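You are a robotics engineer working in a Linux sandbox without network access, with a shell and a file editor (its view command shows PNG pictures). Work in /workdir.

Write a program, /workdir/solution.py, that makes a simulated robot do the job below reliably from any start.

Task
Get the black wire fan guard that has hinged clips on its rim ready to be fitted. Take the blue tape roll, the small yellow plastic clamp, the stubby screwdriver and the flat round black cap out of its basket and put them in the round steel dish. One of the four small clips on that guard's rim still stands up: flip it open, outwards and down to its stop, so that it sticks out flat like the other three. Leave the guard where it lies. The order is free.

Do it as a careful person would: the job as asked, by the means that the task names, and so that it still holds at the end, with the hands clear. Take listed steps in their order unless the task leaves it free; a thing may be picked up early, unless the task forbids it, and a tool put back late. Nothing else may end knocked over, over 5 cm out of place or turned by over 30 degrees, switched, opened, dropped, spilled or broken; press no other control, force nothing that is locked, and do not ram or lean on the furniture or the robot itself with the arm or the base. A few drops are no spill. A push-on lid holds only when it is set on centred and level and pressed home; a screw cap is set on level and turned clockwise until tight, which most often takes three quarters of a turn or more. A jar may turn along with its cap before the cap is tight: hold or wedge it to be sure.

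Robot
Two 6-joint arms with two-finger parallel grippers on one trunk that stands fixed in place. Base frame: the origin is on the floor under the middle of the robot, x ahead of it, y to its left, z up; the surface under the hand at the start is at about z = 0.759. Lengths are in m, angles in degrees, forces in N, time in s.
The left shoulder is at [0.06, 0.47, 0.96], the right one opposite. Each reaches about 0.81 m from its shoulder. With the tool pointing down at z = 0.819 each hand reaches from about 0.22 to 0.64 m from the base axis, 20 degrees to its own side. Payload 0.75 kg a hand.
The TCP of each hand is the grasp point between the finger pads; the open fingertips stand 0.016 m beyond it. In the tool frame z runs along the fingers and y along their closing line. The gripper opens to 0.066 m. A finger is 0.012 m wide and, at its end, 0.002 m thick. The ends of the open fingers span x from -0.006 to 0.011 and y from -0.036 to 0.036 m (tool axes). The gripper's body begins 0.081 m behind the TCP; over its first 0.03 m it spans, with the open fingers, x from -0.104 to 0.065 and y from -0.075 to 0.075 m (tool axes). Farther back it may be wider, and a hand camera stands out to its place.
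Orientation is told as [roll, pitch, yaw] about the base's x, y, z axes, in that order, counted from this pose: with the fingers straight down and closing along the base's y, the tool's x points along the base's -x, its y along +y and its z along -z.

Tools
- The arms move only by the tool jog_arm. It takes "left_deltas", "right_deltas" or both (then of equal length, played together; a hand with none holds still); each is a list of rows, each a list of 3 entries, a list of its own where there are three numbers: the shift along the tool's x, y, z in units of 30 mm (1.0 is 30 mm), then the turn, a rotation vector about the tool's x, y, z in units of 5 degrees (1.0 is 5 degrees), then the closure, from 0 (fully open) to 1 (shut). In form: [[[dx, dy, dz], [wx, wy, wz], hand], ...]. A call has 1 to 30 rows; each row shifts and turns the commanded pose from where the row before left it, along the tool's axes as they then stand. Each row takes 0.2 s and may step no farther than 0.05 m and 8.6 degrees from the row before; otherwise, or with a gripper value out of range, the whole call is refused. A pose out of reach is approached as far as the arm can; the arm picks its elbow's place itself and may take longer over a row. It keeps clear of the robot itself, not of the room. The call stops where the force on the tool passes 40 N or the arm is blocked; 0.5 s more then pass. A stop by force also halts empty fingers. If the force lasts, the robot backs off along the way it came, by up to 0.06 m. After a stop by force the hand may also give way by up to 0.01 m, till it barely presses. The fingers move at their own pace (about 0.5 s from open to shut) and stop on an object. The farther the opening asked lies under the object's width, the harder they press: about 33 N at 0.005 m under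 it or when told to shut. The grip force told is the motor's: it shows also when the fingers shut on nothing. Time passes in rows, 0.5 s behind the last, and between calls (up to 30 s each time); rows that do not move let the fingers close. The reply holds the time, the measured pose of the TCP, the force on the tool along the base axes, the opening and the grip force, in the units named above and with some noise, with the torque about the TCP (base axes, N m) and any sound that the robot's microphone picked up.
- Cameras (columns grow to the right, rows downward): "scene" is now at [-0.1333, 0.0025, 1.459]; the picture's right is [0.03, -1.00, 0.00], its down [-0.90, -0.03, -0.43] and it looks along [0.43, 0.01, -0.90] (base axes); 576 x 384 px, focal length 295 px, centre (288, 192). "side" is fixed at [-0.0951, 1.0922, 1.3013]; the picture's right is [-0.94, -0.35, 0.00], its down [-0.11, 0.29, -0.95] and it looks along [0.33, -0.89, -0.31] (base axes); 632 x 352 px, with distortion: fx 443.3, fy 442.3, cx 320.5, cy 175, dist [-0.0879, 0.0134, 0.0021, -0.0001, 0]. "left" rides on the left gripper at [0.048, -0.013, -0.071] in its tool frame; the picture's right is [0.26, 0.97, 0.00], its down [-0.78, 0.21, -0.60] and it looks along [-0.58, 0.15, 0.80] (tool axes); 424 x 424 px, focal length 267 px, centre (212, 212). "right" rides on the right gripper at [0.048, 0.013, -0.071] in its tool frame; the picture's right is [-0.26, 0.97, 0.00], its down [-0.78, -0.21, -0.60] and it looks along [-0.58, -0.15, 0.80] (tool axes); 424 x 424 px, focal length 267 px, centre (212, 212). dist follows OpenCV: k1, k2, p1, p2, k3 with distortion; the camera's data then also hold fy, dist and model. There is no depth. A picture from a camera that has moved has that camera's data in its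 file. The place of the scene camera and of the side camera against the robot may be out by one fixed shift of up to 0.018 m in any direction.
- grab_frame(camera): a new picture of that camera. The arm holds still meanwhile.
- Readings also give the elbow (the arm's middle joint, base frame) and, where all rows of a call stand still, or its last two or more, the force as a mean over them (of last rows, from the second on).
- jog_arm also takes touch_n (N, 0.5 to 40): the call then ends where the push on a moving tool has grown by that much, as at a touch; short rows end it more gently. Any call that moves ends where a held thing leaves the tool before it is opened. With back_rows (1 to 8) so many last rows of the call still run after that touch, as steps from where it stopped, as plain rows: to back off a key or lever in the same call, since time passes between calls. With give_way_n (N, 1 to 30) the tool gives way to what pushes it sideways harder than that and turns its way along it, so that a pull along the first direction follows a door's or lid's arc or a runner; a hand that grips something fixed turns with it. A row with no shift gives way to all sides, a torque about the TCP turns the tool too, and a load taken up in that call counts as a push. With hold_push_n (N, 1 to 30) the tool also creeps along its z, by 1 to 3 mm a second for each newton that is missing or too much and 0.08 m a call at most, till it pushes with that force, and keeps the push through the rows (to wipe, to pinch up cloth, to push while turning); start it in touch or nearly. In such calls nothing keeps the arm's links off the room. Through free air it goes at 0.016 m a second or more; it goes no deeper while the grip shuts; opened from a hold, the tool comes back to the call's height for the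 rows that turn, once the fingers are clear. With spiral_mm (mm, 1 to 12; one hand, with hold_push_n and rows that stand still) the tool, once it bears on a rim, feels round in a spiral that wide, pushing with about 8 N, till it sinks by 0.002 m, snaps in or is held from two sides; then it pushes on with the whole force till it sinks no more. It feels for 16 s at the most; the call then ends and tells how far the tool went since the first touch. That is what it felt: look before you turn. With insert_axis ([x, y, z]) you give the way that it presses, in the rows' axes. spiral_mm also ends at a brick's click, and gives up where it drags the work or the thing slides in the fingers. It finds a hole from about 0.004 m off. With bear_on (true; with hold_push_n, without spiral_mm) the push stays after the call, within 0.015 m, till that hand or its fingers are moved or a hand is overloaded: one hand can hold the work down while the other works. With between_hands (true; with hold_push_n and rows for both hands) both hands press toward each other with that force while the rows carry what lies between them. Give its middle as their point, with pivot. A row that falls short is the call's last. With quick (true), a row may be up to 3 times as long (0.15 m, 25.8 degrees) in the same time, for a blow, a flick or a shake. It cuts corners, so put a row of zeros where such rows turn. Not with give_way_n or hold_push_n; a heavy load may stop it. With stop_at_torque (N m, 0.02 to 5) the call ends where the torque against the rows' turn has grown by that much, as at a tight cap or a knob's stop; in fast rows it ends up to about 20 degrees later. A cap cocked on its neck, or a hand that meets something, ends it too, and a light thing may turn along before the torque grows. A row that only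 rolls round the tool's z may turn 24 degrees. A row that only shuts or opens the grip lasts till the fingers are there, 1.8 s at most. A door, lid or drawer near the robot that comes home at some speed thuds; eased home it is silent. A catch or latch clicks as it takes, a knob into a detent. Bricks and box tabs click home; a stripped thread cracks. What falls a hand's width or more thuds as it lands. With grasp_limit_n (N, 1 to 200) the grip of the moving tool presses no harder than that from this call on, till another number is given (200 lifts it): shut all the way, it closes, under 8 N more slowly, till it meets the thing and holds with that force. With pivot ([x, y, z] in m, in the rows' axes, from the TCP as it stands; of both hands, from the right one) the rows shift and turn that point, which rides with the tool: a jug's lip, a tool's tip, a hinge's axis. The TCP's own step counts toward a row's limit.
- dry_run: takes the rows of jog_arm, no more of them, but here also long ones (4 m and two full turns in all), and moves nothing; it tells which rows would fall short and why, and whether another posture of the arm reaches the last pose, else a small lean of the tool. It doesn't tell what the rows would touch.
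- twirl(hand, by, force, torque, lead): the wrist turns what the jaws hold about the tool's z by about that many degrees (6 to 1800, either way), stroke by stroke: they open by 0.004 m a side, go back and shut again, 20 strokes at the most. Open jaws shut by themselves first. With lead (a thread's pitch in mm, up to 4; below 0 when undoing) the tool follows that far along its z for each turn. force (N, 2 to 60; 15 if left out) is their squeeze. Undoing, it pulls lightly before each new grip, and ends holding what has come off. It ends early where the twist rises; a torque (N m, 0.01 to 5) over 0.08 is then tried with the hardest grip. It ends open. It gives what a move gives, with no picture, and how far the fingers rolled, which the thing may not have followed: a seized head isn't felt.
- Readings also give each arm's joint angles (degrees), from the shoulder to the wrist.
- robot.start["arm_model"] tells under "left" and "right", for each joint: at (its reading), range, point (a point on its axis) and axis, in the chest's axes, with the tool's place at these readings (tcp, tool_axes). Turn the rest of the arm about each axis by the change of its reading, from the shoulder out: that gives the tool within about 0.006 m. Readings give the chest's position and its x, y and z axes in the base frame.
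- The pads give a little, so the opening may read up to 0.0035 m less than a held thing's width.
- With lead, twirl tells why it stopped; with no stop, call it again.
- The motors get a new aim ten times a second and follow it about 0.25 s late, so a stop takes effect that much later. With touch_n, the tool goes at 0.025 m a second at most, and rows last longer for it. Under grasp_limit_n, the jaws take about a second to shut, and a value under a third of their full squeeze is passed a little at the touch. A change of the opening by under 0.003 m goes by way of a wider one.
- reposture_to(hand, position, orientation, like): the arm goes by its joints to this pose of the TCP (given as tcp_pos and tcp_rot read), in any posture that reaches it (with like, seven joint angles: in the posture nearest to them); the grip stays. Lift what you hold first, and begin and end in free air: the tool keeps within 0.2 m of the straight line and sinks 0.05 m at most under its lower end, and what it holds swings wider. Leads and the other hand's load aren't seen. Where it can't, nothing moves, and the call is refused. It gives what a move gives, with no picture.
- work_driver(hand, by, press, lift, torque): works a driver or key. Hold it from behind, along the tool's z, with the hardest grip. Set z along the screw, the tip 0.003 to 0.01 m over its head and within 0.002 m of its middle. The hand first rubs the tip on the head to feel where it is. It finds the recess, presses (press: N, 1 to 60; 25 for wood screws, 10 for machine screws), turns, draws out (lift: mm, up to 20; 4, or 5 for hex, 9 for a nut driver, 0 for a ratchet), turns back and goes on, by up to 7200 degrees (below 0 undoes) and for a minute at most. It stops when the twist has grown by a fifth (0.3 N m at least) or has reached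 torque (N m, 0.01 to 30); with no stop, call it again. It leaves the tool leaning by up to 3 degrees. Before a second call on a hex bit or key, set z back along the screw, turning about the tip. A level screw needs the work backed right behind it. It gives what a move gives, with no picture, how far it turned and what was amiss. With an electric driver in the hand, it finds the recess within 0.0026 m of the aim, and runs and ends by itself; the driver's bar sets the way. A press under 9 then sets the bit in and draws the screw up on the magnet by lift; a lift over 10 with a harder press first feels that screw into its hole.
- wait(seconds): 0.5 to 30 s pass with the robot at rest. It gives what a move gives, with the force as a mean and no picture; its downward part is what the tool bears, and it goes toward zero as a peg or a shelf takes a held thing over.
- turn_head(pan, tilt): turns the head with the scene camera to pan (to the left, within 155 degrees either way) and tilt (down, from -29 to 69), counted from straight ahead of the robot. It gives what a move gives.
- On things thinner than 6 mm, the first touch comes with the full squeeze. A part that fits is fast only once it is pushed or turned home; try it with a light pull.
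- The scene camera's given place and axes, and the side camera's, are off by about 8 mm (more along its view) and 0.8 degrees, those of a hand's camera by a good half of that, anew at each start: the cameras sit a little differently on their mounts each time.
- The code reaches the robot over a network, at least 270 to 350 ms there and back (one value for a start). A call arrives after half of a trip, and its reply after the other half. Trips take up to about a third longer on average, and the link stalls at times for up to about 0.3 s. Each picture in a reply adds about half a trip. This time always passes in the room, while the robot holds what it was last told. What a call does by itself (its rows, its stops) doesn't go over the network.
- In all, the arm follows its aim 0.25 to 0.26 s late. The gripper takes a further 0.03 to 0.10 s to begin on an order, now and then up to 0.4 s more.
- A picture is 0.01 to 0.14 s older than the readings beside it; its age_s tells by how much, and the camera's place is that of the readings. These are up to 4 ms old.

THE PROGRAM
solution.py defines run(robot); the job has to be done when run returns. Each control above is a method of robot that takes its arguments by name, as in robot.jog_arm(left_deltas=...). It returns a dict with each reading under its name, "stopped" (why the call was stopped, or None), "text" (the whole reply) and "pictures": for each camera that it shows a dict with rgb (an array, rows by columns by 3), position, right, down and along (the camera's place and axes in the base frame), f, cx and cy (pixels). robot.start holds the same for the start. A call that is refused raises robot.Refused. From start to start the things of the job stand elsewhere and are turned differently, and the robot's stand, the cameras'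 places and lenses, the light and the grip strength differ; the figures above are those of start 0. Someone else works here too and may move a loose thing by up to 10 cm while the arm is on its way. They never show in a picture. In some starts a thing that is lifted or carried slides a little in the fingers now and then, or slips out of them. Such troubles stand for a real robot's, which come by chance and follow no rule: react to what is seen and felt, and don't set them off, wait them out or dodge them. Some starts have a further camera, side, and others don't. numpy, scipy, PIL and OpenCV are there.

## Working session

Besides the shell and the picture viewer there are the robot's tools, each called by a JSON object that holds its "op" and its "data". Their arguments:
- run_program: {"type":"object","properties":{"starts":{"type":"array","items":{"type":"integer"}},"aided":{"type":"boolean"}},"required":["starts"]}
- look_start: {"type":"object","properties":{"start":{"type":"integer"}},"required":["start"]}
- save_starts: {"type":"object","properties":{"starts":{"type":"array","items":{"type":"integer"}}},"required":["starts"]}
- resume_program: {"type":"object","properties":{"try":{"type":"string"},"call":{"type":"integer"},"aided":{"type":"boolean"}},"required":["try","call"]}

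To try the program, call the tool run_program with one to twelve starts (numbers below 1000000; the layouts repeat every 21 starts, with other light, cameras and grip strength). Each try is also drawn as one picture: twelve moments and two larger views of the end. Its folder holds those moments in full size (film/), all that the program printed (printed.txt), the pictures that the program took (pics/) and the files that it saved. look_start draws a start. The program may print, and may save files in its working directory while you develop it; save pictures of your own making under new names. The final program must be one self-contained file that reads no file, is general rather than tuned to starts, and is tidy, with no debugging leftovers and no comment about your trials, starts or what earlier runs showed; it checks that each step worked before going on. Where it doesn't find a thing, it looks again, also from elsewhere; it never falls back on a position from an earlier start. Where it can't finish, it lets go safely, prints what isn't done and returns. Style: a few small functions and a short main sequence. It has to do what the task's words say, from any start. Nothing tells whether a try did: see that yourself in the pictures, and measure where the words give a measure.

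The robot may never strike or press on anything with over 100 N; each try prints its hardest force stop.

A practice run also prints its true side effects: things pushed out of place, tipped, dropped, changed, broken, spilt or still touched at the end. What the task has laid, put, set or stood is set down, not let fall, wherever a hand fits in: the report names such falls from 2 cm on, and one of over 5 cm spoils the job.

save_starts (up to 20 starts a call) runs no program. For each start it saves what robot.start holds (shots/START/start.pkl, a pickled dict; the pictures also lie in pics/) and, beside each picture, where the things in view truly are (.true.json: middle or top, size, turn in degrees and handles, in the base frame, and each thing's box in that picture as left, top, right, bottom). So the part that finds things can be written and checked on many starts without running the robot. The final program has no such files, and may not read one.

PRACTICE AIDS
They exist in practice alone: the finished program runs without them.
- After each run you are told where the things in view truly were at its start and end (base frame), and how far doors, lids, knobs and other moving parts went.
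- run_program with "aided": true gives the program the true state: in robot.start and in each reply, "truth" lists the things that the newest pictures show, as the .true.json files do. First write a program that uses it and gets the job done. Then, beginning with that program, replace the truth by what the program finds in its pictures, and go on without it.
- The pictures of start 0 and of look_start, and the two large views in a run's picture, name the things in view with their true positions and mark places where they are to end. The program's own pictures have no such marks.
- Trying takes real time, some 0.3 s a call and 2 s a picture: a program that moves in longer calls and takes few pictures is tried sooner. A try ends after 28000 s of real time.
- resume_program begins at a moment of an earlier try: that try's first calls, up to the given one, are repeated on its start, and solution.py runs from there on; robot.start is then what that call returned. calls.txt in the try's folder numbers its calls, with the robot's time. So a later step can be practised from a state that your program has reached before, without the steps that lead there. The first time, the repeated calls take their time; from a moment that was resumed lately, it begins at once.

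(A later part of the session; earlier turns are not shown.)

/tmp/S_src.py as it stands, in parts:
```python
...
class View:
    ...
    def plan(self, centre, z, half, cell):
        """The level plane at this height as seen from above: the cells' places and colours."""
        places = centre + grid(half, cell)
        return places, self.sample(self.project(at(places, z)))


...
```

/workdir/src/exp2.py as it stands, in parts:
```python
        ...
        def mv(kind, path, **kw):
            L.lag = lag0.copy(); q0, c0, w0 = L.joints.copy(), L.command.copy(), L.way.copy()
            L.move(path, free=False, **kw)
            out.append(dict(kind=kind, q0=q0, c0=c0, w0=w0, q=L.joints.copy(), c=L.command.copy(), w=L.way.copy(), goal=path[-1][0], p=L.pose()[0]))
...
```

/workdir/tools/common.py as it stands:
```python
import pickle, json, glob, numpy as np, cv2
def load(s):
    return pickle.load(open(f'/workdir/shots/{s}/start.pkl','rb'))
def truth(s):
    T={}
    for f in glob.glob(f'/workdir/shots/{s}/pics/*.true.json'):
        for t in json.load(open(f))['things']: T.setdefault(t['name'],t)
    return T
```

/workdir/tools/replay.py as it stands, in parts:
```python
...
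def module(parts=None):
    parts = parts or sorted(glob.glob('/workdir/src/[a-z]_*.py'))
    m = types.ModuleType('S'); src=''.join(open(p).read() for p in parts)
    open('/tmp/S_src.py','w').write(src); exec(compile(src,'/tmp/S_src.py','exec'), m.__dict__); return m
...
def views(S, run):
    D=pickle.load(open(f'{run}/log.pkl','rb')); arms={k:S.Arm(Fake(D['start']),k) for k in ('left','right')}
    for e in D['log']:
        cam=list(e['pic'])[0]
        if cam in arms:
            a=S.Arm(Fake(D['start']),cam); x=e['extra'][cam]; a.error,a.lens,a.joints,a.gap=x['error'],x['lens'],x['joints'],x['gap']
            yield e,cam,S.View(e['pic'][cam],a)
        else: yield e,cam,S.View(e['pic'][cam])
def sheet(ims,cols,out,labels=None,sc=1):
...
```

```bash
cd /workdir; export OMP_NUM_THREADS=1; cat > /tmp/an.py <<'E'
import pickle,numpy as np,sys
sys.path.insert(0,'tools')
np.set_printoptions(precision=2,suppress=True,linewidth=220)
for s in (1,3):
    D=pickle.load(open(f'runs/006_start{s}/mv.pkl','rb'))
    for i,d in enumerate(D[:56]):
        print(s,i//4,d['kind'].ljust(5),(d['goal']*1e3).round(0),'q',np.degrees(d['q'][[1,2,4]]).round(0),'dq',np.degrees(d['q']-d['q0'])[[0,1,2,4]],'lag',np.degrees(d['q']-d['c'])[[0,1,2,4]],d['w'][[0,1,2,4]],'e',(d['p']-d['goal'])*1e3)
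E
python3 /tmp/an.py
```

```text
1 0 long  [369.  73. 891.] q [33. 71. 76.] dq [ 28.61  21.38 -10.81 -11.27] lag [ 0.01 -0.51  0.56  0.12] [1 1 0 0] e [-0.21  1.03 -0.22]
1 0 down  [369.  73. 871.] q [34. 72. 73.] dq [-0.06  1.17  1.72 -3.06] lag [ 0.31 -0.48 -0.44  0.17] [0 1 1 0] e [0.4  0.17 0.77]
1 0 small [371.  75. 873.] q [34. 72. 73.] dq [-0.44  0.06 -0.08  0.36] lag [0.25 1.75 0.11 0.02] [0 0 0 1] e [ 0.24  0.48 -0.73]
1 0 down2 [369.  73. 851.] q [36. 74. 70.] dq [ 0.55  1.34  1.54 -3.03] lag [ 0.06 -0.42 -0.63  0.49] [1 1 1 0] e [-0.32 -0.08  1.18]
1 1 long  [382. 147. 918.] q [22. 84. 74.] dq [ -7.52 -13.34   9.68   3.63] lag [ 0.24  1.64 -0.2  -0.37] [0 0 1 1] e [-0.63  0.59 -1.95]
1 1 down  [382. 147. 898.] q [23. 86. 71.] dq [-0.13  0.72  2.08 -3.15] lag [ 0.1  -0.76 -0.25  0.18] [0 1 1 0] e [0.03 1.09 1.94]
1 1 small [379. 150. 897.] q [23. 87. 70.] dq [ 0.09 -0.45  1.6  -0.93] lag [-0.13  1.49 -0.04 -0.12] [1 0 1 0] e [-0.75  0.93 -1.5 ]
1 1 down2 [382. 147. 878.] q [25. 87. 67.] dq [ 0.11  1.81  0.16 -2.46] lag [-0.05 -0.77  0.4   0.01] [1 1 0 0] e [ 0.21 -0.51  2.53]
1 2 long  [382.  47. 916.] q [39. 57. 85.] dq [  7.52  13.98 -30.83  17.53] lag [-0.19 -0.73  1.02 -0.4 ] [1 1 0 1] e [-0.44  2.24 -0.6 ]
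1 2 down  [382.  47. 896.] q [39. 59. 82.] dq [ 0.1   0.69  2.36 -3.41] lag [-0.09 -0.61 -0.17 -0.02] [1 1 1 0] e [-0.07  0.17  0.69]
1 2 small [381.  47. 894.] q [40. 59. 81.] dq [ 0.09  0.37  0.21 -0.22] lag [-0.13 -0.19 -0.48  0.22] [1 1 1 0] e [ 0.25  0.44 -1.66]
1 2 down2 [382.  47. 876.] q [40. 61. 78.] dq [-0.14  0.42  2.23 -2.87] lag [ 0.21 -0.67 -0.09  0.09] [0 1 1 0] e [-0.09  1.1   0.8 ]
1 3 long  [297. 181. 909.] q [  8. 106.  66.] dq [ -1.93 -31.98  44.78 -12.95] lag [ 0.4   1.3  -0.2   0.11] [0 0 1 0] e [-1.01  0.67  0.37]
1 3 down  [297. 181. 889.] q [ 10. 108.  62.] dq [-0.14  1.71  1.69 -3.39] lag [ 0.26 -0.6  -0.45  0.31] [0 1 1 0] e [0.19 0.67 1.27]
1 3 small [297. 185. 894.] q [  9. 109.  62.] dq [-0.36 -0.86  0.62  0.26] lag [ 0.2   1.38 -0.19 -0.36] [0 0 1 1] e [-0.34  1.1  -0.18]
1 3 down2 [297. 181. 869.] q [ 11. 110.  58.] dq [ 0.31  2.4   1.36 -4.12] lag [-0.14 -0.93 -0.17  0.02] [1 1 1 0] e [-0.08  0.68  2.16]
1 4 long  [376. 176. 911.] q [18. 91. 70.] dq [ -7.21   6.75 -18.61  12.15] lag [ 0.49 -0.72  0.66 -0.33] [0 1 0 1] e [-2.23 -0.28  0.64]
1 4 down  [376. 176. 891.] q [20. 93. 67.] dq [-0.23  1.49  1.58 -3.17] lag [ 0.26 -0.59 -0.48  0.24] [0 1 1 0] e [0.1  0.01 1.63]
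1 4 small [374. 177. 892.] q [19. 94. 67.] dq [-0.07 -0.33  0.67  0.05] lag [ 0.13  1.58 -0.31 -0.17] [0 0 1 1] e [-0.52  1.11 -0.83]
1 4 down2 [376. 176. 871.] q [21. 95. 64.] dq [-0.18  1.64  1.41 -3.56] lag [ 0.01 -0.84 -0.12  0.  ] [0 1 1 0] e [0.29 1.45 1.83]
1 5 long  [323. 131. 917.] q [17. 92. 71.] dq [ 9.1  -3.62 -3.3   7.43] lag [-0.16  1.66  0.5  -0.18] [1 0 0 1] e [-0.82  1.14 -1.78]
1 5 down  [323. 131. 897.] q [18. 94. 68.] dq [ 0.16  1.01  2.03 -3.53] lag [ 0.   -0.6  -0.28  0.06] [1 1 1 0] e [-0.92 -0.15  0.71]
1 5 small [322. 131. 896.] q [18. 94. 68.] dq [0.09 0.04 0.52 0.02] lag [-0.06 -0.36 -0.15 -0.13] [1 1 1 1] e [-1.75  1.49 -1.72]
1 5 down2 [323. 131. 877.] q [20. 95. 65.] dq [-0.3   1.59  1.04 -2.95] lag [ 0.14 -0.5  -0.5   0.45] [0 1 1 0] e [-0.08  0.79  1.02]
1 6 long  [363.  91. 902.] q [28. 77. 75.] dq [ -0.8    8.41 -18.78  10.59] lag [ 0.11 -0.63  0.88 -0.36] [0 1 0 1] e [-0.68  2.32 -0.85]
1 6 down  [363.  91. 882.] q [30. 78. 72.] dq [ 0.07  1.36  1.59 -3.09] lag [-0.17 -0.44 -0.29  0.13] [1 1 1 0] e [-0.05  0.82 -0.35]
1 6 small [362.  93. 879.] q [30. 79. 71.] dq [ 0.22 -0.02  0.83 -0.87] lag [ 0.01  1.75 -0.46  0.01] [1 0 1 0] e [-0.33 -0.76 -1.51]
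1 6 down2 [363.  91. 862.] q [31. 80. 68.] dq [-0.27  1.15  1.05 -2.56] lag [ 0.13 -0.66 -0.12 -0.23] [0 1 1 0] e [1.04 0.72 0.73]
1 7 long  [397. 213. 897.] q [18. 95. 67.] dq [-13.74 -13.32  14.69  -1.04] lag [ 0.26  1.5  -0.19 -0.31] [0 0 1 1] e [-1.25  0.36 -0.88]
1 7 down  [397. 213. 877.] q [19. 97. 64.] dq [-0.2   1.29  1.62 -3.41] lag [ 0.06 -0.7  -0.35  0.01] [0 1 1 0] e [0.74 0.37 1.81]
1 7 small [395. 212. 877.] q [19. 97. 64.] dq [ 0.24  0.03  0.4  -0.  ] lag [-0.27 -0.5  -0.29 -0.23] [1 1 1 1] e [-0.34  1.05  0.01]
1 7 down2 [397. 213. 857.] q [21. 98. 61.] dq [-0.15  1.86  0.97 -2.98] lag [ 0.14 -0.54 -0.52  0.3 ] [0 1 1 0] e [0.5  0.44 1.41]
1 8 long  [343. 215. 897.] q [ 11. 106.  64.] dq [  5.06 -10.28   7.46   2.84] lag [-0.21  1.62 -0.38 -0.37] [1 0 1 1] e [ 0.32  0.52 -0.82]
1 8 down  [343. 215. 877.] q [ 12. 107.  60.] dq [ 0.1   1.33  1.97 -3.62] lag [-0.1  -0.75 -0.2  -0.05] [1 1 1 0] e [-0.44  0.15  1.16]
1 8 small [342. 213. 876.] q [ 12. 108.  60.] dq [ 0.19  0.09  0.09 -0.14] lag [-0.2  -0.84  0.62 -0.39] [1 1 0 1] e [-0.64  0.7   1.46]
1 8 down2 [343. 215. 857.] q [ 14. 109.  56.] dq [-0.26  1.7   1.65 -3.65] lag [ 0.18 -0.92  0.01 -0.34] [0 1 1 0] e [0.25 0.73 1.45]
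1 9 long  [361.  81. 910.] q [30. 73. 77.] dq [ 10.18  15.9  -36.28  20.89] lag [-0.08 -0.72  0.98 -0.56] [1 1 0 1] e [-1.29  1.26 -0.66]
1 9 down  [361.  81. 890.] q [31. 75. 74.] dq [-0.07  1.17  1.81 -2.98] lag [ 0.2  -0.57 -0.15  0.07] [0 1 1 0] e [-0.29  0.96  0.04]
1 9 small [364.  81. 888.] q [31. 75. 74.] dq [-0.23  0.49 -0.24  0.05] lag [ 0.2  -0.48  0.58 -0.1 ] [0 1 0 1] e [-0.8   1.67 -0.62]
1 9 down2 [361.  81. 870.] q [32. 77. 71.] dq [ 0.3   0.75  2.07 -3.22] lag [-0.08 -0.56 -0.2   0.01] [1 1 1 0] e [-0.47  0.25  0.23]
1 10 long  [368. 250. 903.] q [  9. 106.  64.] dq [-17.1  -22.8   29.25  -6.73] lag [ 0.27  1.42 -0.17 -0.21] [0 0 1 0] e [-0.85 -0.85 -0.52]
1 10 down  [368. 250. 883.] q [ 11. 108.  61.] dq [-0.18  1.43  1.73 -3.43] lag [ 0.09 -0.8  -0.31 -0.08] [0 1 1 0] e [0.73 0.23 1.97]
1 10 small [369. 250. 886.] q [ 11. 108.  61.] dq [ 0.23  0.   -0.07  0.43] lag [ 0.01 -0.67  0.77 -0.57] [1 1 0 1] e [-1.45  0.46 -0.42]
1 10 down2 [368. 250. 863.] q [ 13. 110.  57.] dq [-0.19  1.77  2.04 -4.32] lag [ 0.13 -0.94  0.04 -0.44] [0 1 1 0] e [0.07 0.42 1.37]
1 11 long  [419. 256. 904.] q [16. 96. 68.] dq [ -4.46   3.37 -13.76  10.73] lag [ 0.26 -0.75  0.71 -0.47] [0 1 0 1] e [-1.56 -0.33  0.59]
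1 11 down  [419. 256. 884.] q [17. 98. 64.] dq [-0.2   1.25  2.05 -3.74] lag [ 0.06 -1.01  0.14 -0.44] [0 1 1 0] e [-0.26  0.61  1.67]
1 11 small [419. 257. 887.] q [17. 97. 65.] dq [ 0.01  0.16 -0.71  1.22] lag [-0.21 -0.48  0.32 -0.13] [1 1 0 1] e [-0.54  0.04  0.51]
1 11 down2 [419. 256. 864.] q [19. 99. 61.] dq [ 0.08  1.68  2.15 -4.36] lag [-0.2  -0.87 -0.03 -0.27] [1 1 1 0] e [-0.28  0.06  1.58]
1 12 long  [338. 198. 911.] q [ 10. 103.  66.] dq [13.51 -8.82  3.49  5.46] lag [-0.11  1.29  0.06 -0.74] [1 0 1 1] e [-0.28  1.03 -0.75]
1 12 down  [338. 198. 891.] q [ 12. 105.  63.] dq [ 0.03  1.43  1.73 -3.32] lag [-0.08 -0.79 -0.17 -0.14] [1 1 1 0] e [-0.17  0.08  1.35]
1 12 small [336. 200. 895.] q [ 11. 105.  64.] dq [ 0.14 -0.52 -0.02  0.65] lag [-0.04  1.43  0.24 -0.37] [1 0 0 1] e [-0.04 -1.29  1.04]
1 12 down2 [338. 198. 871.] q [ 14. 106.  60.] dq [-0.28  2.32  1.71 -3.84] lag [ 0.13 -0.77 -0.2   0.16] [0 1 1 0] e [-0.02  1.65  1.35]
1 13 long  [416.   4. 916.] q [ 58.  21. 101.] dq [  8.63  44.   -84.95  41.22] lag [ 0.01 -0.2   0.3  -0.15] [1 1 0 1] e [-5.28  5.9  -4.02]
1 13 down  [416.   4. 896.] q [ 64.  12. 104.] dq [-0.11  6.24 -9.09  2.94] lag [ 0.25 -0.76  1.27 -0.5 ] [0 1 0 1] e [-0.17  1.29 -1.11]
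1 13 small [418.   3. 898.] q [ 64.  11. 105.] dq [-0.23  0.48 -1.12  0.62] lag [ 0.16  3.75 -4.6   2.45] [0 0 1 0] e [-1.59  3.11 -2.01]
1 13 down2 [416.   4. 876.] q [ 64.  17. 102.] dq [ 0.21 -0.58  5.98 -2.8 ] lag [-0.12 -6.53 15.34 -7.58] [1 1 0 1] e [-3.77  4.73 -4.65]
3 0 long  [369.  73. 891.] q [33. 70. 77.] dq [ 12.15  27.95 -13.21 -15.31] lag [-0.14 -0.44 -0.05  0.69] [1 1 0 0] e [-0.12  0.05  2.27]
3 0 down  [369.  73. 871.] q [34. 72. 73.] dq [ 0.15  1.22  1.94 -3.19] lag [ 0.   -0.36 -0.82  0.61] [1 1 1 0] e [-0.58 -0.84  1.67]
3 0 small [370.  74. 874.] q [34. 72. 73.] dq [-0.44 -0.05  0.33 -0.13] lag [ 0.14  1.79 -0.47  0.21] [0 0 1 0] e [-0.05  0.42 -1.83]
3 0 down2 [369.  73. 851.] q [36. 74. 70.] dq [ 0.26  1.4   1.52 -3.14] lag [-0.18 -0.35 -0.63  0.33] [1 1 1 0] e [ 0.29 -0.18  0.57]
3 1 long  [382. 147. 918.] q [22. 84. 74.] dq [ -7.68 -13.47   9.63   3.76] lag [-0.11  1.59 -0.27 -0.39] [0 0 1 1] e [ 1.27  1.83 -1.15]
3 1 down  [382. 147. 898.] q [23. 86. 71.] dq [ 0.45  0.88  2.26 -3.42] lag [-0.   -0.65 -0.14 -0.11] [1 1 1 0] e [-1.27 -0.72  0.54]
3 1 small [378. 148. 896.] q [23. 87. 70.] dq [ 0.15  0.01  1.25 -0.69] lag [-0.11  1.9  -0.3   0.02] [1 0 1 0] e [-0.93  0.07 -3.38]
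3 1 down2 [382. 147. 878.] q [25. 88. 68.] dq [-0.31  1.69  0.47 -2.22] lag [ 0.19 -0.32 -0.28  0.19] [0 1 1 0] e [-1.18  0.56 -1.34]
3 2 long  [382.  47. 916.] q [39. 56. 85.] dq [  7.65  14.23 -31.95  17.64] lag [-0.21 -0.04  0.02 -0.12] [1 1 0 1] e [ 1.06  0.01 -1.7 ]
3 2 down  [382.  47. 896.] q [40. 58. 82.] dq [ 0.18  0.44  2.68 -3.18] lag [-0.02 -0.19 -0.85  0.48] [1 1 1 0] e [-0.65 -1.1   0.2 ]
3 2 small [380.  46. 893.] q [40. 59. 82.] dq [ 0.14  0.14  0.28 -0.33] lag [-0.14 -0.18 -0.85  0.56] [1 1 1 0] e [-0.12 -0.32  0.13]
3 2 down2 [382.  47. 876.] q [40. 61. 79.] dq [-0.35  0.71  2.01 -2.81] lag [ 0.12 -0.18 -0.91  0.54] [0 1 1 0] e [ 0.95 -0.    0.5 ]
3 3 long  [297. 181. 909.] q [  8. 106.  66.] dq [ -2.26 -32.64  45.75 -13.31] lag [ 0.03  1.15 -0.12  0.26] [0 0 1 0] e [-0.91  1.91  0.98]
3 3 down  [297. 181. 889.] q [ 10. 108.  62.] dq [ 0.11  1.6   2.03 -4.13] lag [-0.21 -0.85 -0.03 -0.28] [1 1 1 0] e [-0.53  0.2   0.97]
3 3 small [296. 184. 893.] q [  9. 108.  63.] dq [-0.36 -0.67 -0.01  1.02] lag [-0.05  1.3   0.31 -0.14] [0 0 0 1] e [0.97 1.11 1.52]
3 3 down2 [297. 181. 869.] q [ 12. 110.  58.] dq [ 0.31  2.86  1.36 -4.23] lag [-0.26 -0.53 -0.37  0.07] [1 1 1 0] e [0.34 0.4  0.48]
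3 4 long  [376. 176. 911.] q [18. 92. 70.] dq [ -7.5    6.   -17.81  11.69] lag [ 0.03 -1.1   1.24 -0.75] [0 1 0 1] e [-1.22  2.64  0.63]
3 4 down  [376. 176. 891.] q [20. 93. 67.] dq [ 0.3   1.79  1.25 -2.84] lag [-0.02 -0.68 -0.23  0.14] [1 1 1 0] e [-1.55 -0.31  1.04]
3 4 small [372. 177. 892.] q [19. 94. 67.] dq [ 0.08 -0.65  1.09 -0.05] lag [-0.17  1.31  0.04 -0.17] [1 0 1 1] e [-2.3   1.74 -0.53]
3 4 down2 [376. 176. 871.] q [21. 95. 64.] dq [-0.18  2.27  0.61 -2.98] lag [ 0.24 -0.61 -0.24  0.38] [0 1 1 0] e [-1.82  0.72  0.65]
3 5 long  [323. 131. 917.] q [17. 92. 71.] dq [ 8.88 -4.07 -3.06  6.66] lag [-0.12  1.36  0.69 -0.66] [1 0 0 1] e [-0.31  0.32 -0.49]
3 5 down  [323. 131. 897.] q [19. 94. 68.] dq [ 0.11  1.42  1.63 -2.82] lag [-0.01 -0.5  -0.48  0.3 ] [1 1 1 0] e [-0.85 -0.33  0.91]
3 5 small [322. 131. 897.] q [19. 94. 68.] dq [ 0.1   0.03  0.51 -0.14] lag [-0.08 -0.28 -0.29  0.29] [1 1 1 0] e [-1.64  0.72 -1.62]
3 5 down2 [323. 131. 877.] q [20. 95. 65.] dq [-0.31  1.54  1.15 -2.99] lag [ 0.13 -0.46 -0.61  0.47] [0 1 1 0] e [-0.1   0.14  1.22]
3 6 long  [363.  91. 902.] q [28. 77. 75.] dq [ -0.92   8.22 -18.41  10.21] lag [-0.05 -0.85  1.05 -0.43] [0 1 0 1] e [-0.4   3.06  0.16]
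3 6 down  [363.  91. 882.] q [30. 78. 72.] dq [ 0.2   1.47  1.31 -3.14] lag [-0.21 -0.55 -0.4   0.01] [1 1 1 0] e [ 0.36 -0.4   1.15]
3 6 small [362.  92. 880.] q [30. 79. 71.] dq [ 0.2   0.08  0.58 -0.31] lag [-0.1  -0.35 -0.29  0.06] [1 1 1 0] e [-1.03 -0.16 -1.1 ]
3 6 down2 [363.  91. 862.] q [31. 80. 69.] dq [-0.1   1.27  1.1  -2.65] lag [ 0.23 -0.56 -0.43  0.13] [0 1 1 0] e [-0.24 -0.59  1.35]
3 7 long  [397. 213. 897.] q [18. 95. 68.] dq [-13.79 -13.22  14.59  -1.04] lag [ 0.31  1.65 -0.58 -0.06] [0 0 1 1] e [-1.2  -1.49 -0.07]
3 7 down  [397. 213. 877.] q [19. 97. 64.] dq [-0.23  1.11  2.24 -3.63] lag [ 0.08 -0.73 -0.13  0.04] [0 1 1 0] e [-0.94  0.46  1.02]
3 7 small [393. 212. 876.] q [19. 98. 63.] dq [ 0.49  0.02  0.91 -0.5 ] lag [-0.13 -0.38  0.01 -0.04] [1 1 1 0] e [-2.44  0.36 -2.29]
3 7 down2 [397. 213. 857.] q [21. 98. 61.] dq [-0.48  1.81  0.68 -2.77] lag [ 0.09 -0.64 -0.07  0.03] [0 1 1 0] e [-1.37  0.68  0.12]
3 8 long  [343. 215. 897.] q [ 10. 106.  64.] dq [  5.05 -10.44   7.2    3.14] lag [-0.22  1.35 -0.19 -0.4 ] [1 0 1 1] e [-0.82  0.34  0.07]
3 8 down  [343. 215. 877.] q [ 12. 107.  60.] dq [ 0.22  1.66  1.68 -3.42] lag [-0.01 -0.7  -0.3   0.11] [1 1 1 0] e [-1.59 -1.08  1.26]
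3 8 small [341. 212. 876.] q [ 12. 107.  60.] dq [ 0.46  0.31 -0.03 -0.05] lag [-0.09 -0.56  0.41 -0.16] [1 1 0 1] e [-1.57 -0.45  0.56]
3 8 down2 [343. 215. 857.] q [ 14. 109.  57.] dq [-0.58  1.69  1.5  -3.41] lag [ 0.22 -0.66 -0.36  0.14] [0 1 1 0] e [-0.79 -0.68  1.36]
3 9 long  [361.  81. 910.] q [30. 73. 77.] dq [ 10.37  15.58 -36.24  20.61] lag [ 0.12 -0.77  0.6  -0.33] [1 1 0 1] e [-1.73 -0.36  1.73]
3 9 down  [361.  81. 890.] q [31. 75. 74.] dq [-0.2   1.15  2.1  -3.06] lag [ 0.27 -0.65 -0.23  0.23] [0 1 1 0] e [-1.11  0.45  1.14]
3 9 small [363.  80. 889.] q [31. 74. 75.] dq [-0.19  0.57 -0.71  0.33] lag [ 0.19 -0.39  0.12  0.17] [0 1 0 1] e [-0.61  0.24  0.98]
3 9 down2 [361.  81. 870.] q [32. 77. 71.] dq [ 0.25  0.74  2.44 -3.38] lag [-0.02 -0.56 -0.38  0.29] [1 1 1 0] e [-1.53 -0.47  1.13]
3 10 long  [368. 250. 903.] q [  9. 106.  64.] dq [-17.21 -22.88  29.33  -6.8 ] lag [ 0.26  1.27 -0.15 -0.15] [0 0 1 0] e [-0.83 -0.44  0.38]
3 10 down  [368. 250. 883.] q [ 11. 108.  61.] dq [-0.06  1.73  1.93 -3.59] lag [ 0.2  -0.65 -0.09 -0.18] [0 1 1 0] e [-1.05 -0.16 -0.02]
3 10 small [367. 250. 884.] q [ 11. 108.  61.] dq [ 0.41 -0.    0.01 -0.  ] lag [ 0.1  -0.51  0.61 -0.67] [1 1 0 1] e [-1.6  -1.73 -0.72]
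3 10 down2 [368. 250. 863.] q [ 13. 109.  57.] dq [-0.53  1.98  1.47 -3.46] lag [ 0.09 -0.6  -0.22 -0.11] [0 1 1 0] e [-0.79 -0.71  0.29]
3 11 long  [419. 256. 904.] q [16. 96. 68.] dq [ -4.41   3.05 -13.6   10.82] lag [ 0.18 -0.72  0.6  -0.13] [0 1 0 1] e [-2.57 -0.68  0.91]
3 11 down  [419. 256. 884.] q [18. 98. 65.] dq [-0.04  1.67  1.84 -3.28] lag [ 0.14 -0.56 -0.18  0.36] [0 1 1 0] e [-2.73 -0.26 -0.08]
3 11 small [417. 256. 885.] q [17. 98. 65.] dq [ 0.48 -0.6   0.77 -0.27] lag [ 0.07  1.32  0.13 -0.37] [1 0 1 1] e [-4.16 -1.58 -1.02]
3 11 down2 [419. 256. 864.] q [19. 99. 61.] dq [-0.5   2.29  0.95 -3.41] lag [ 0.13 -0.57 -0.06 -0.01] [0 1 1 0] e [-1.84 -0.06 -0.5 ]
3 12 long  [338. 198. 911.] q [ 11. 103.  67.] dq [13.56 -8.94  3.32  5.38] lag [-0.1   1.49 -0.19 -0.51] [1 0 1 1] e [-0.66  0.01 -0.84]
3 12 down  [338. 198. 891.] q [ 12. 104.  63.] dq [ 0.22  1.41  1.79 -3.2 ] lag [ 0.12 -0.63 -0.35  0.21] [1 1 1 0] e [-1.76 -0.98  1.06]
3 12 small [334. 199. 895.] q [ 11. 105.  63.] dq [ 0.35 -0.91  0.83  0.06] lag [ 0.09  1.25  0.03 -0.53] [1 0 1 1] e [-2.71 -0.53 -0.26]
3 12 down2 [338. 198. 871.] q [ 14. 106.  60.] dq [-0.56  2.68  1.05 -3.72] lag [ 0.26 -0.64 -0.19  0.03] [0 1 1 0] e [-1.38 -0.13  0.47]
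3 13 long  [416.   4. 916.] q [ 60.  17. 103.] dq [  8.44  46.04 -89.59  43.75] lag [-0.08  1.85 -4.1   2.05] [1 1 0 1] e [-3.99  4.53 -2.22]
3 13 down  [416.   4. 896.] q [ 63.  13. 103.] dq [-0.09  3.61 -3.7  -0.32] lag [ 0.19 -1.24  2.05 -1.06] [0 1 0 0] e [ 0.89 -0.71 -0.21]
3 13 small [419.   1. 899.] q [ 62.  16. 102.] dq [-0.26 -1.25  3.3  -0.72] lag [ 0.04  3.9  -4.1   2.5 ] [0 0 1 0] e [-4.34  6.54 -6.8 ]
3 13 down2 [416.   4. 876.] q [61. 22. 97.] dq [ 0.25 -0.95  5.8  -5.07] lag [-0.17  3.3  -3.    1.76] [1 0 1 0] e [-0.68 -0.4  -4.38]
```

```bash
cd /workdir; export OMP_NUM_THREADS=1; cat > /tmp/v.py <<'E'
import sys; sys.path.insert(0,'tools')
from replay import *
S=module()
V=[(e,c,v) for e,c,v in views(S,'runs/005_start0')]
print([(e['n'],c[0]) for e,c,v in V])
sel=[x for x in V if x[1]!='side' and x[1]!='scene']
pick=[sel[i] for i in (1,2,11,12,19,26,32)]+[x for x in sel if x[0]['n'] in (139,145,148,150,156)]
sheet([e['pic'][c]['rgb'] for e,c,v in pick],4,'/tmp/a.png',[e['n'] for e,c,v in pick])
E
python3 /tmp/v.py
```

```text
[(3, 'l'), (5, 'l'), (9, 'l'), (16, 's'), (17, 'l'), (19, 's'), (20, 'l'), (22, 's'), (23, 'l'), (25, 's'), (26, 'l'), (28, 's'), (29, 'l'), (31, 's'), (32, 'l'), (34, 's'), (35, 'l'), (37, 's'), (38, 'l'), (41, 'l'), (43, 'l'), (48, 'l'), (50, 'l'), (53, 'l'), (55, 'l'), (57, 'l'), (59, 'l'), (63, 'l'), (67, 'l'), (73, 'l'), (75, 'l'), (78, 'l'), (80, 'l'), (82, 'l'), (84, 'l'), (88, 'l'), (92, 'l'), (95, 'l'), (97, 'l'), (99, 'l'), (101, 'l'), (103, 'l'), (107, 'l'), (111, 'l'), (117, 'l'), (119, 'l'), (121, 'l'), (123, 'l'), (125, 'l'), (129, 'l'), (131, 's'), (133, 'r'), (135, 'r'), (139, 'r'), (142, 'r'), (145, 'r'), (148, 'r'), (150, 'r'), (152, 'r'), (154, 'r'), (156, 'r'), (159, 'r')]
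```

View /tmp/a.png

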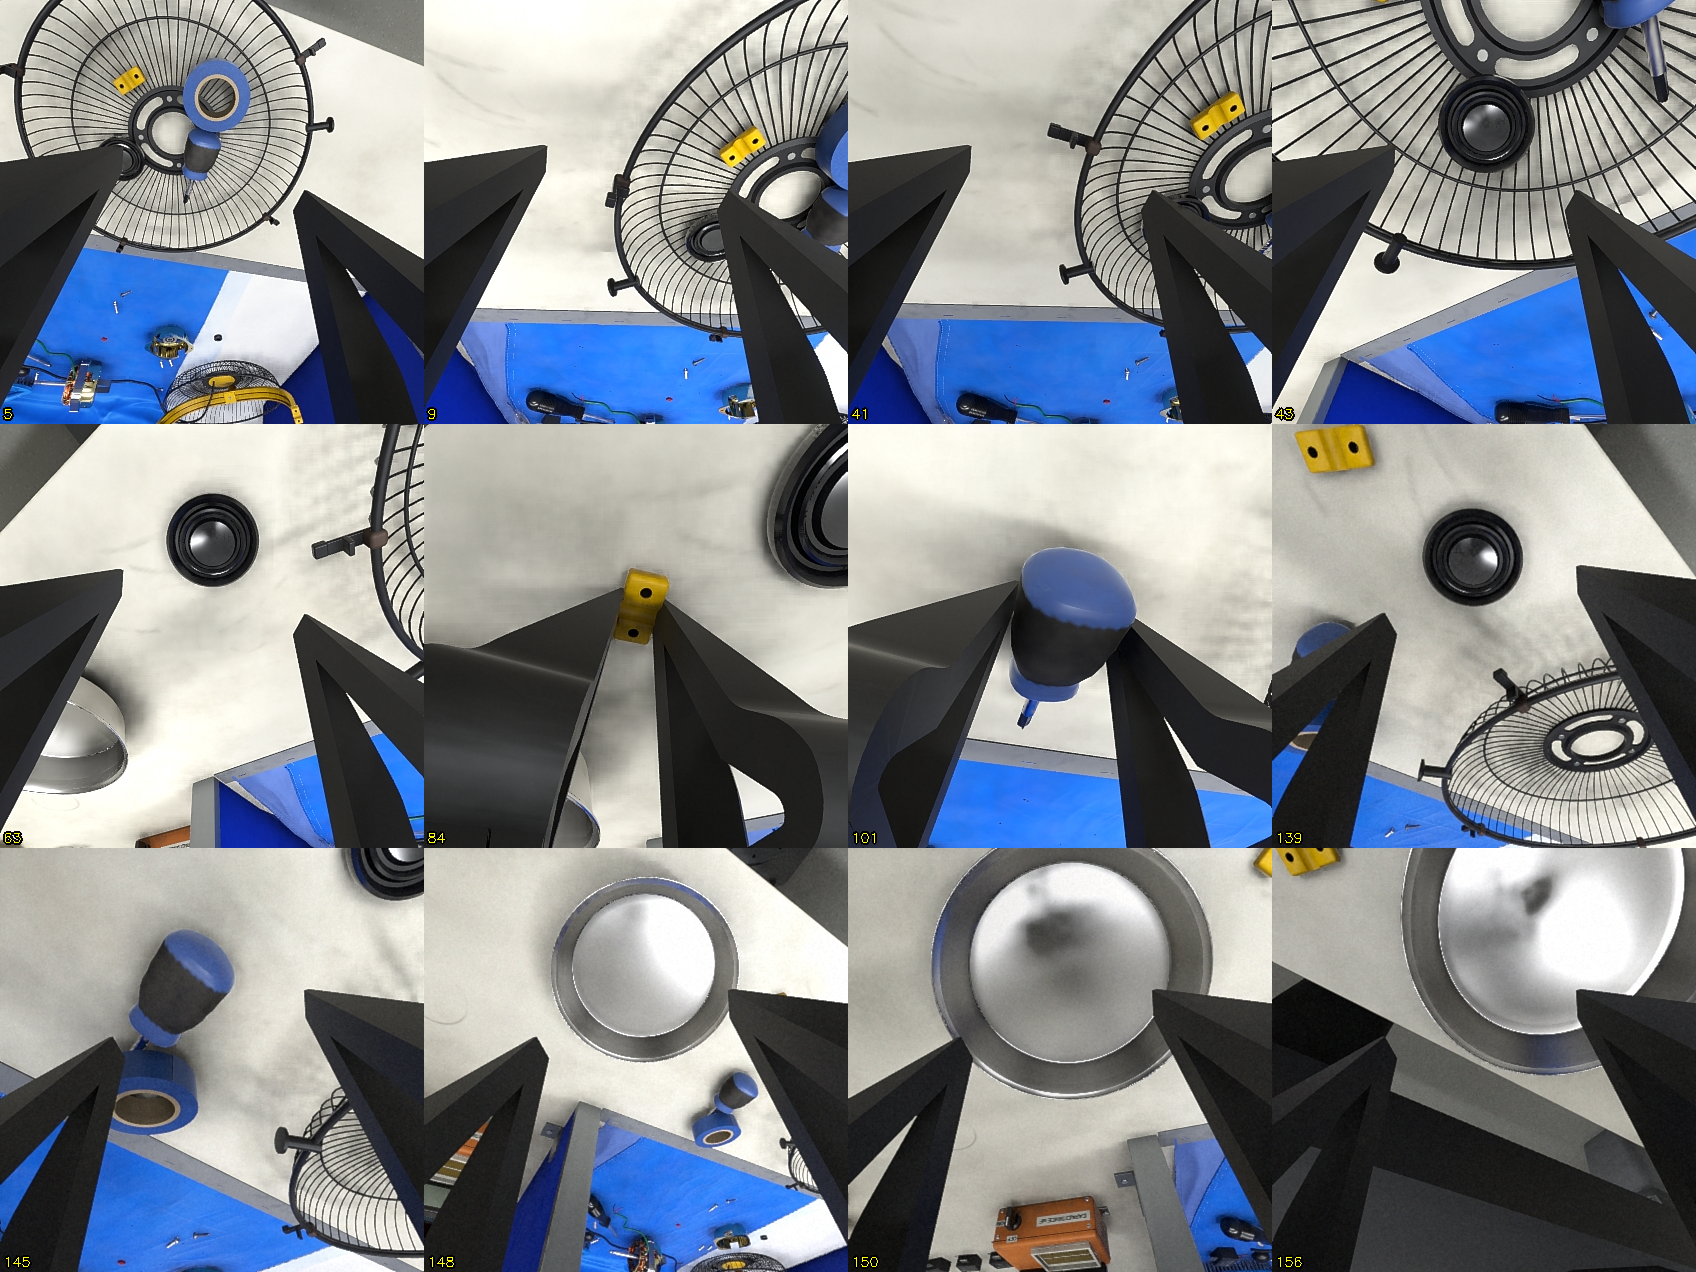

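```bash
cd /workdir; export OMP_NUM_THREADS=1; cat > /tmp/v.py <<'E'
import sys; sys.path.insert(0,'tools')
from replay import *
from common import *
S=module()
V={e['n']:(e,c,v) for e,c,v in views(S,'runs/005_start0')}
T=truth(0)
for k in ('stubby screwdriver','plain yoke clamp','base cap','insulating tape','left front guard clip','steel parts dish'): print({a:b for a,b in T[k].items() if a!='box'})
st=load(0); print(np.array(st['arm_model']['left']['range']))
ims=[];lab=[]
for n,name,z in ((92,'stubby screwdriver',0.779),(107,'stubby screwdriver',0.776),(145,'stubby screwdriver',0.776),(5,'stubby screwdriver',0.779),(111,'insulating tape',0.783),(67,'plain yoke clamp',0.768),(63,'base cap',0.767),(148,'steel parts dish',0.801)):
    e,c,v=V[n]; t=e['truth'][name]; print(n,t['centre'],t['yaw'],t.get('tilt'))
    h=0.06 if 'dish' not in name else 0.09
    p,col=v.plan(np.array(t['centre'][:2]),z,h,h/200); im=np.nan_to_num(col,nan=128).copy()
    for k in range(0,401,int(round(0.01/(h/200)*3))//3 if False else 1):
        pass
    for m in np.arange(-h,h+1e-6,0.01):
        k=min(400,int(round((m+h)/(h/200)))); im[k,::4]=(255,0,0); im[::4,k]=(255,0,0)
    ims.append(im);lab.append(n)
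sheet(ims,4,'/tmp/a.png',lab)
E
python3 /tmp/v.py
```

```text
{'name': 'stubby screwdriver', 'centre': [0.39, 0.26, 0.779], 'size': [0.095, 0.036, 0.033], 'yaw': 0.0, 'tilt': 0, 'foot_top_z': [0.763, 0.796], 'handles': [[0.364, 0.26, 0.779]]}
{'name': 'plain yoke clamp', 'centre': [0.32, 0.18, 0.767], 'size': [0.027, 0.014, 0.007], 'yaw': -45.0, 'tilt': 3, 'foot_top_z': [0.763, 0.771]}
{'name': 'base cap', 'centre': [0.4, 0.18, 0.768], 'size': [0.05, 0.049, 0.008], 'yaw': -90.0, 'tilt': 2, 'foot_top_z': [0.763, 0.773]}
{'name': 'insulating tape', 'centre': [0.31, 0.26, 0.773], 'size': [0.062, 0.062, 0.019], 'yaw': -90.0, 'tilt': 2, 'foot_top_z': [0.763, 0.784]}
{'name': 'left front guard clip', 'centre': [0.327, 0.099, 0.815], 'handles': [[0.327, 0.098, 0.822]], 'moves': 'turns', 'axis': [0.97, -0.24, 0.0], 'pivot': [0.329, 0.104, 0.802], 'now': 0.0, 'shut_open': [0.0, 90.0]}
{'name': 'steel parts dish', 'centre': [0.338, -0.155, 0.78], 'size': [0.15, 0.146, 0.042], 'yaw': -89.0, 'tilt': 0, 'foot_top_z': [0.759, 0.801]}
[[-175.  175.]
 [-104.   70.]
 [   0.    0.]
 [   2.  178.]
 [-175.  175.]
 [-105.  126.]
 [-175.  175.]]
92 [0.387, 0.262, 0.779] 2.0 0
107 [0.427, 0.02, 0.775] 0.0 0
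145 [0.427, 0.013, 0.775] 2.0 22
5 [0.39, 0.26, 0.779] 0.0 0
111 [0.307, 0.258, 0.773] -87.0 2
67 [0.319, 0.179, 0.767] -46.0 3
63 [0.301, 0.042, 0.763] -91.0 0
148 [0.338, -0.155, 0.78] -89.0 0
```

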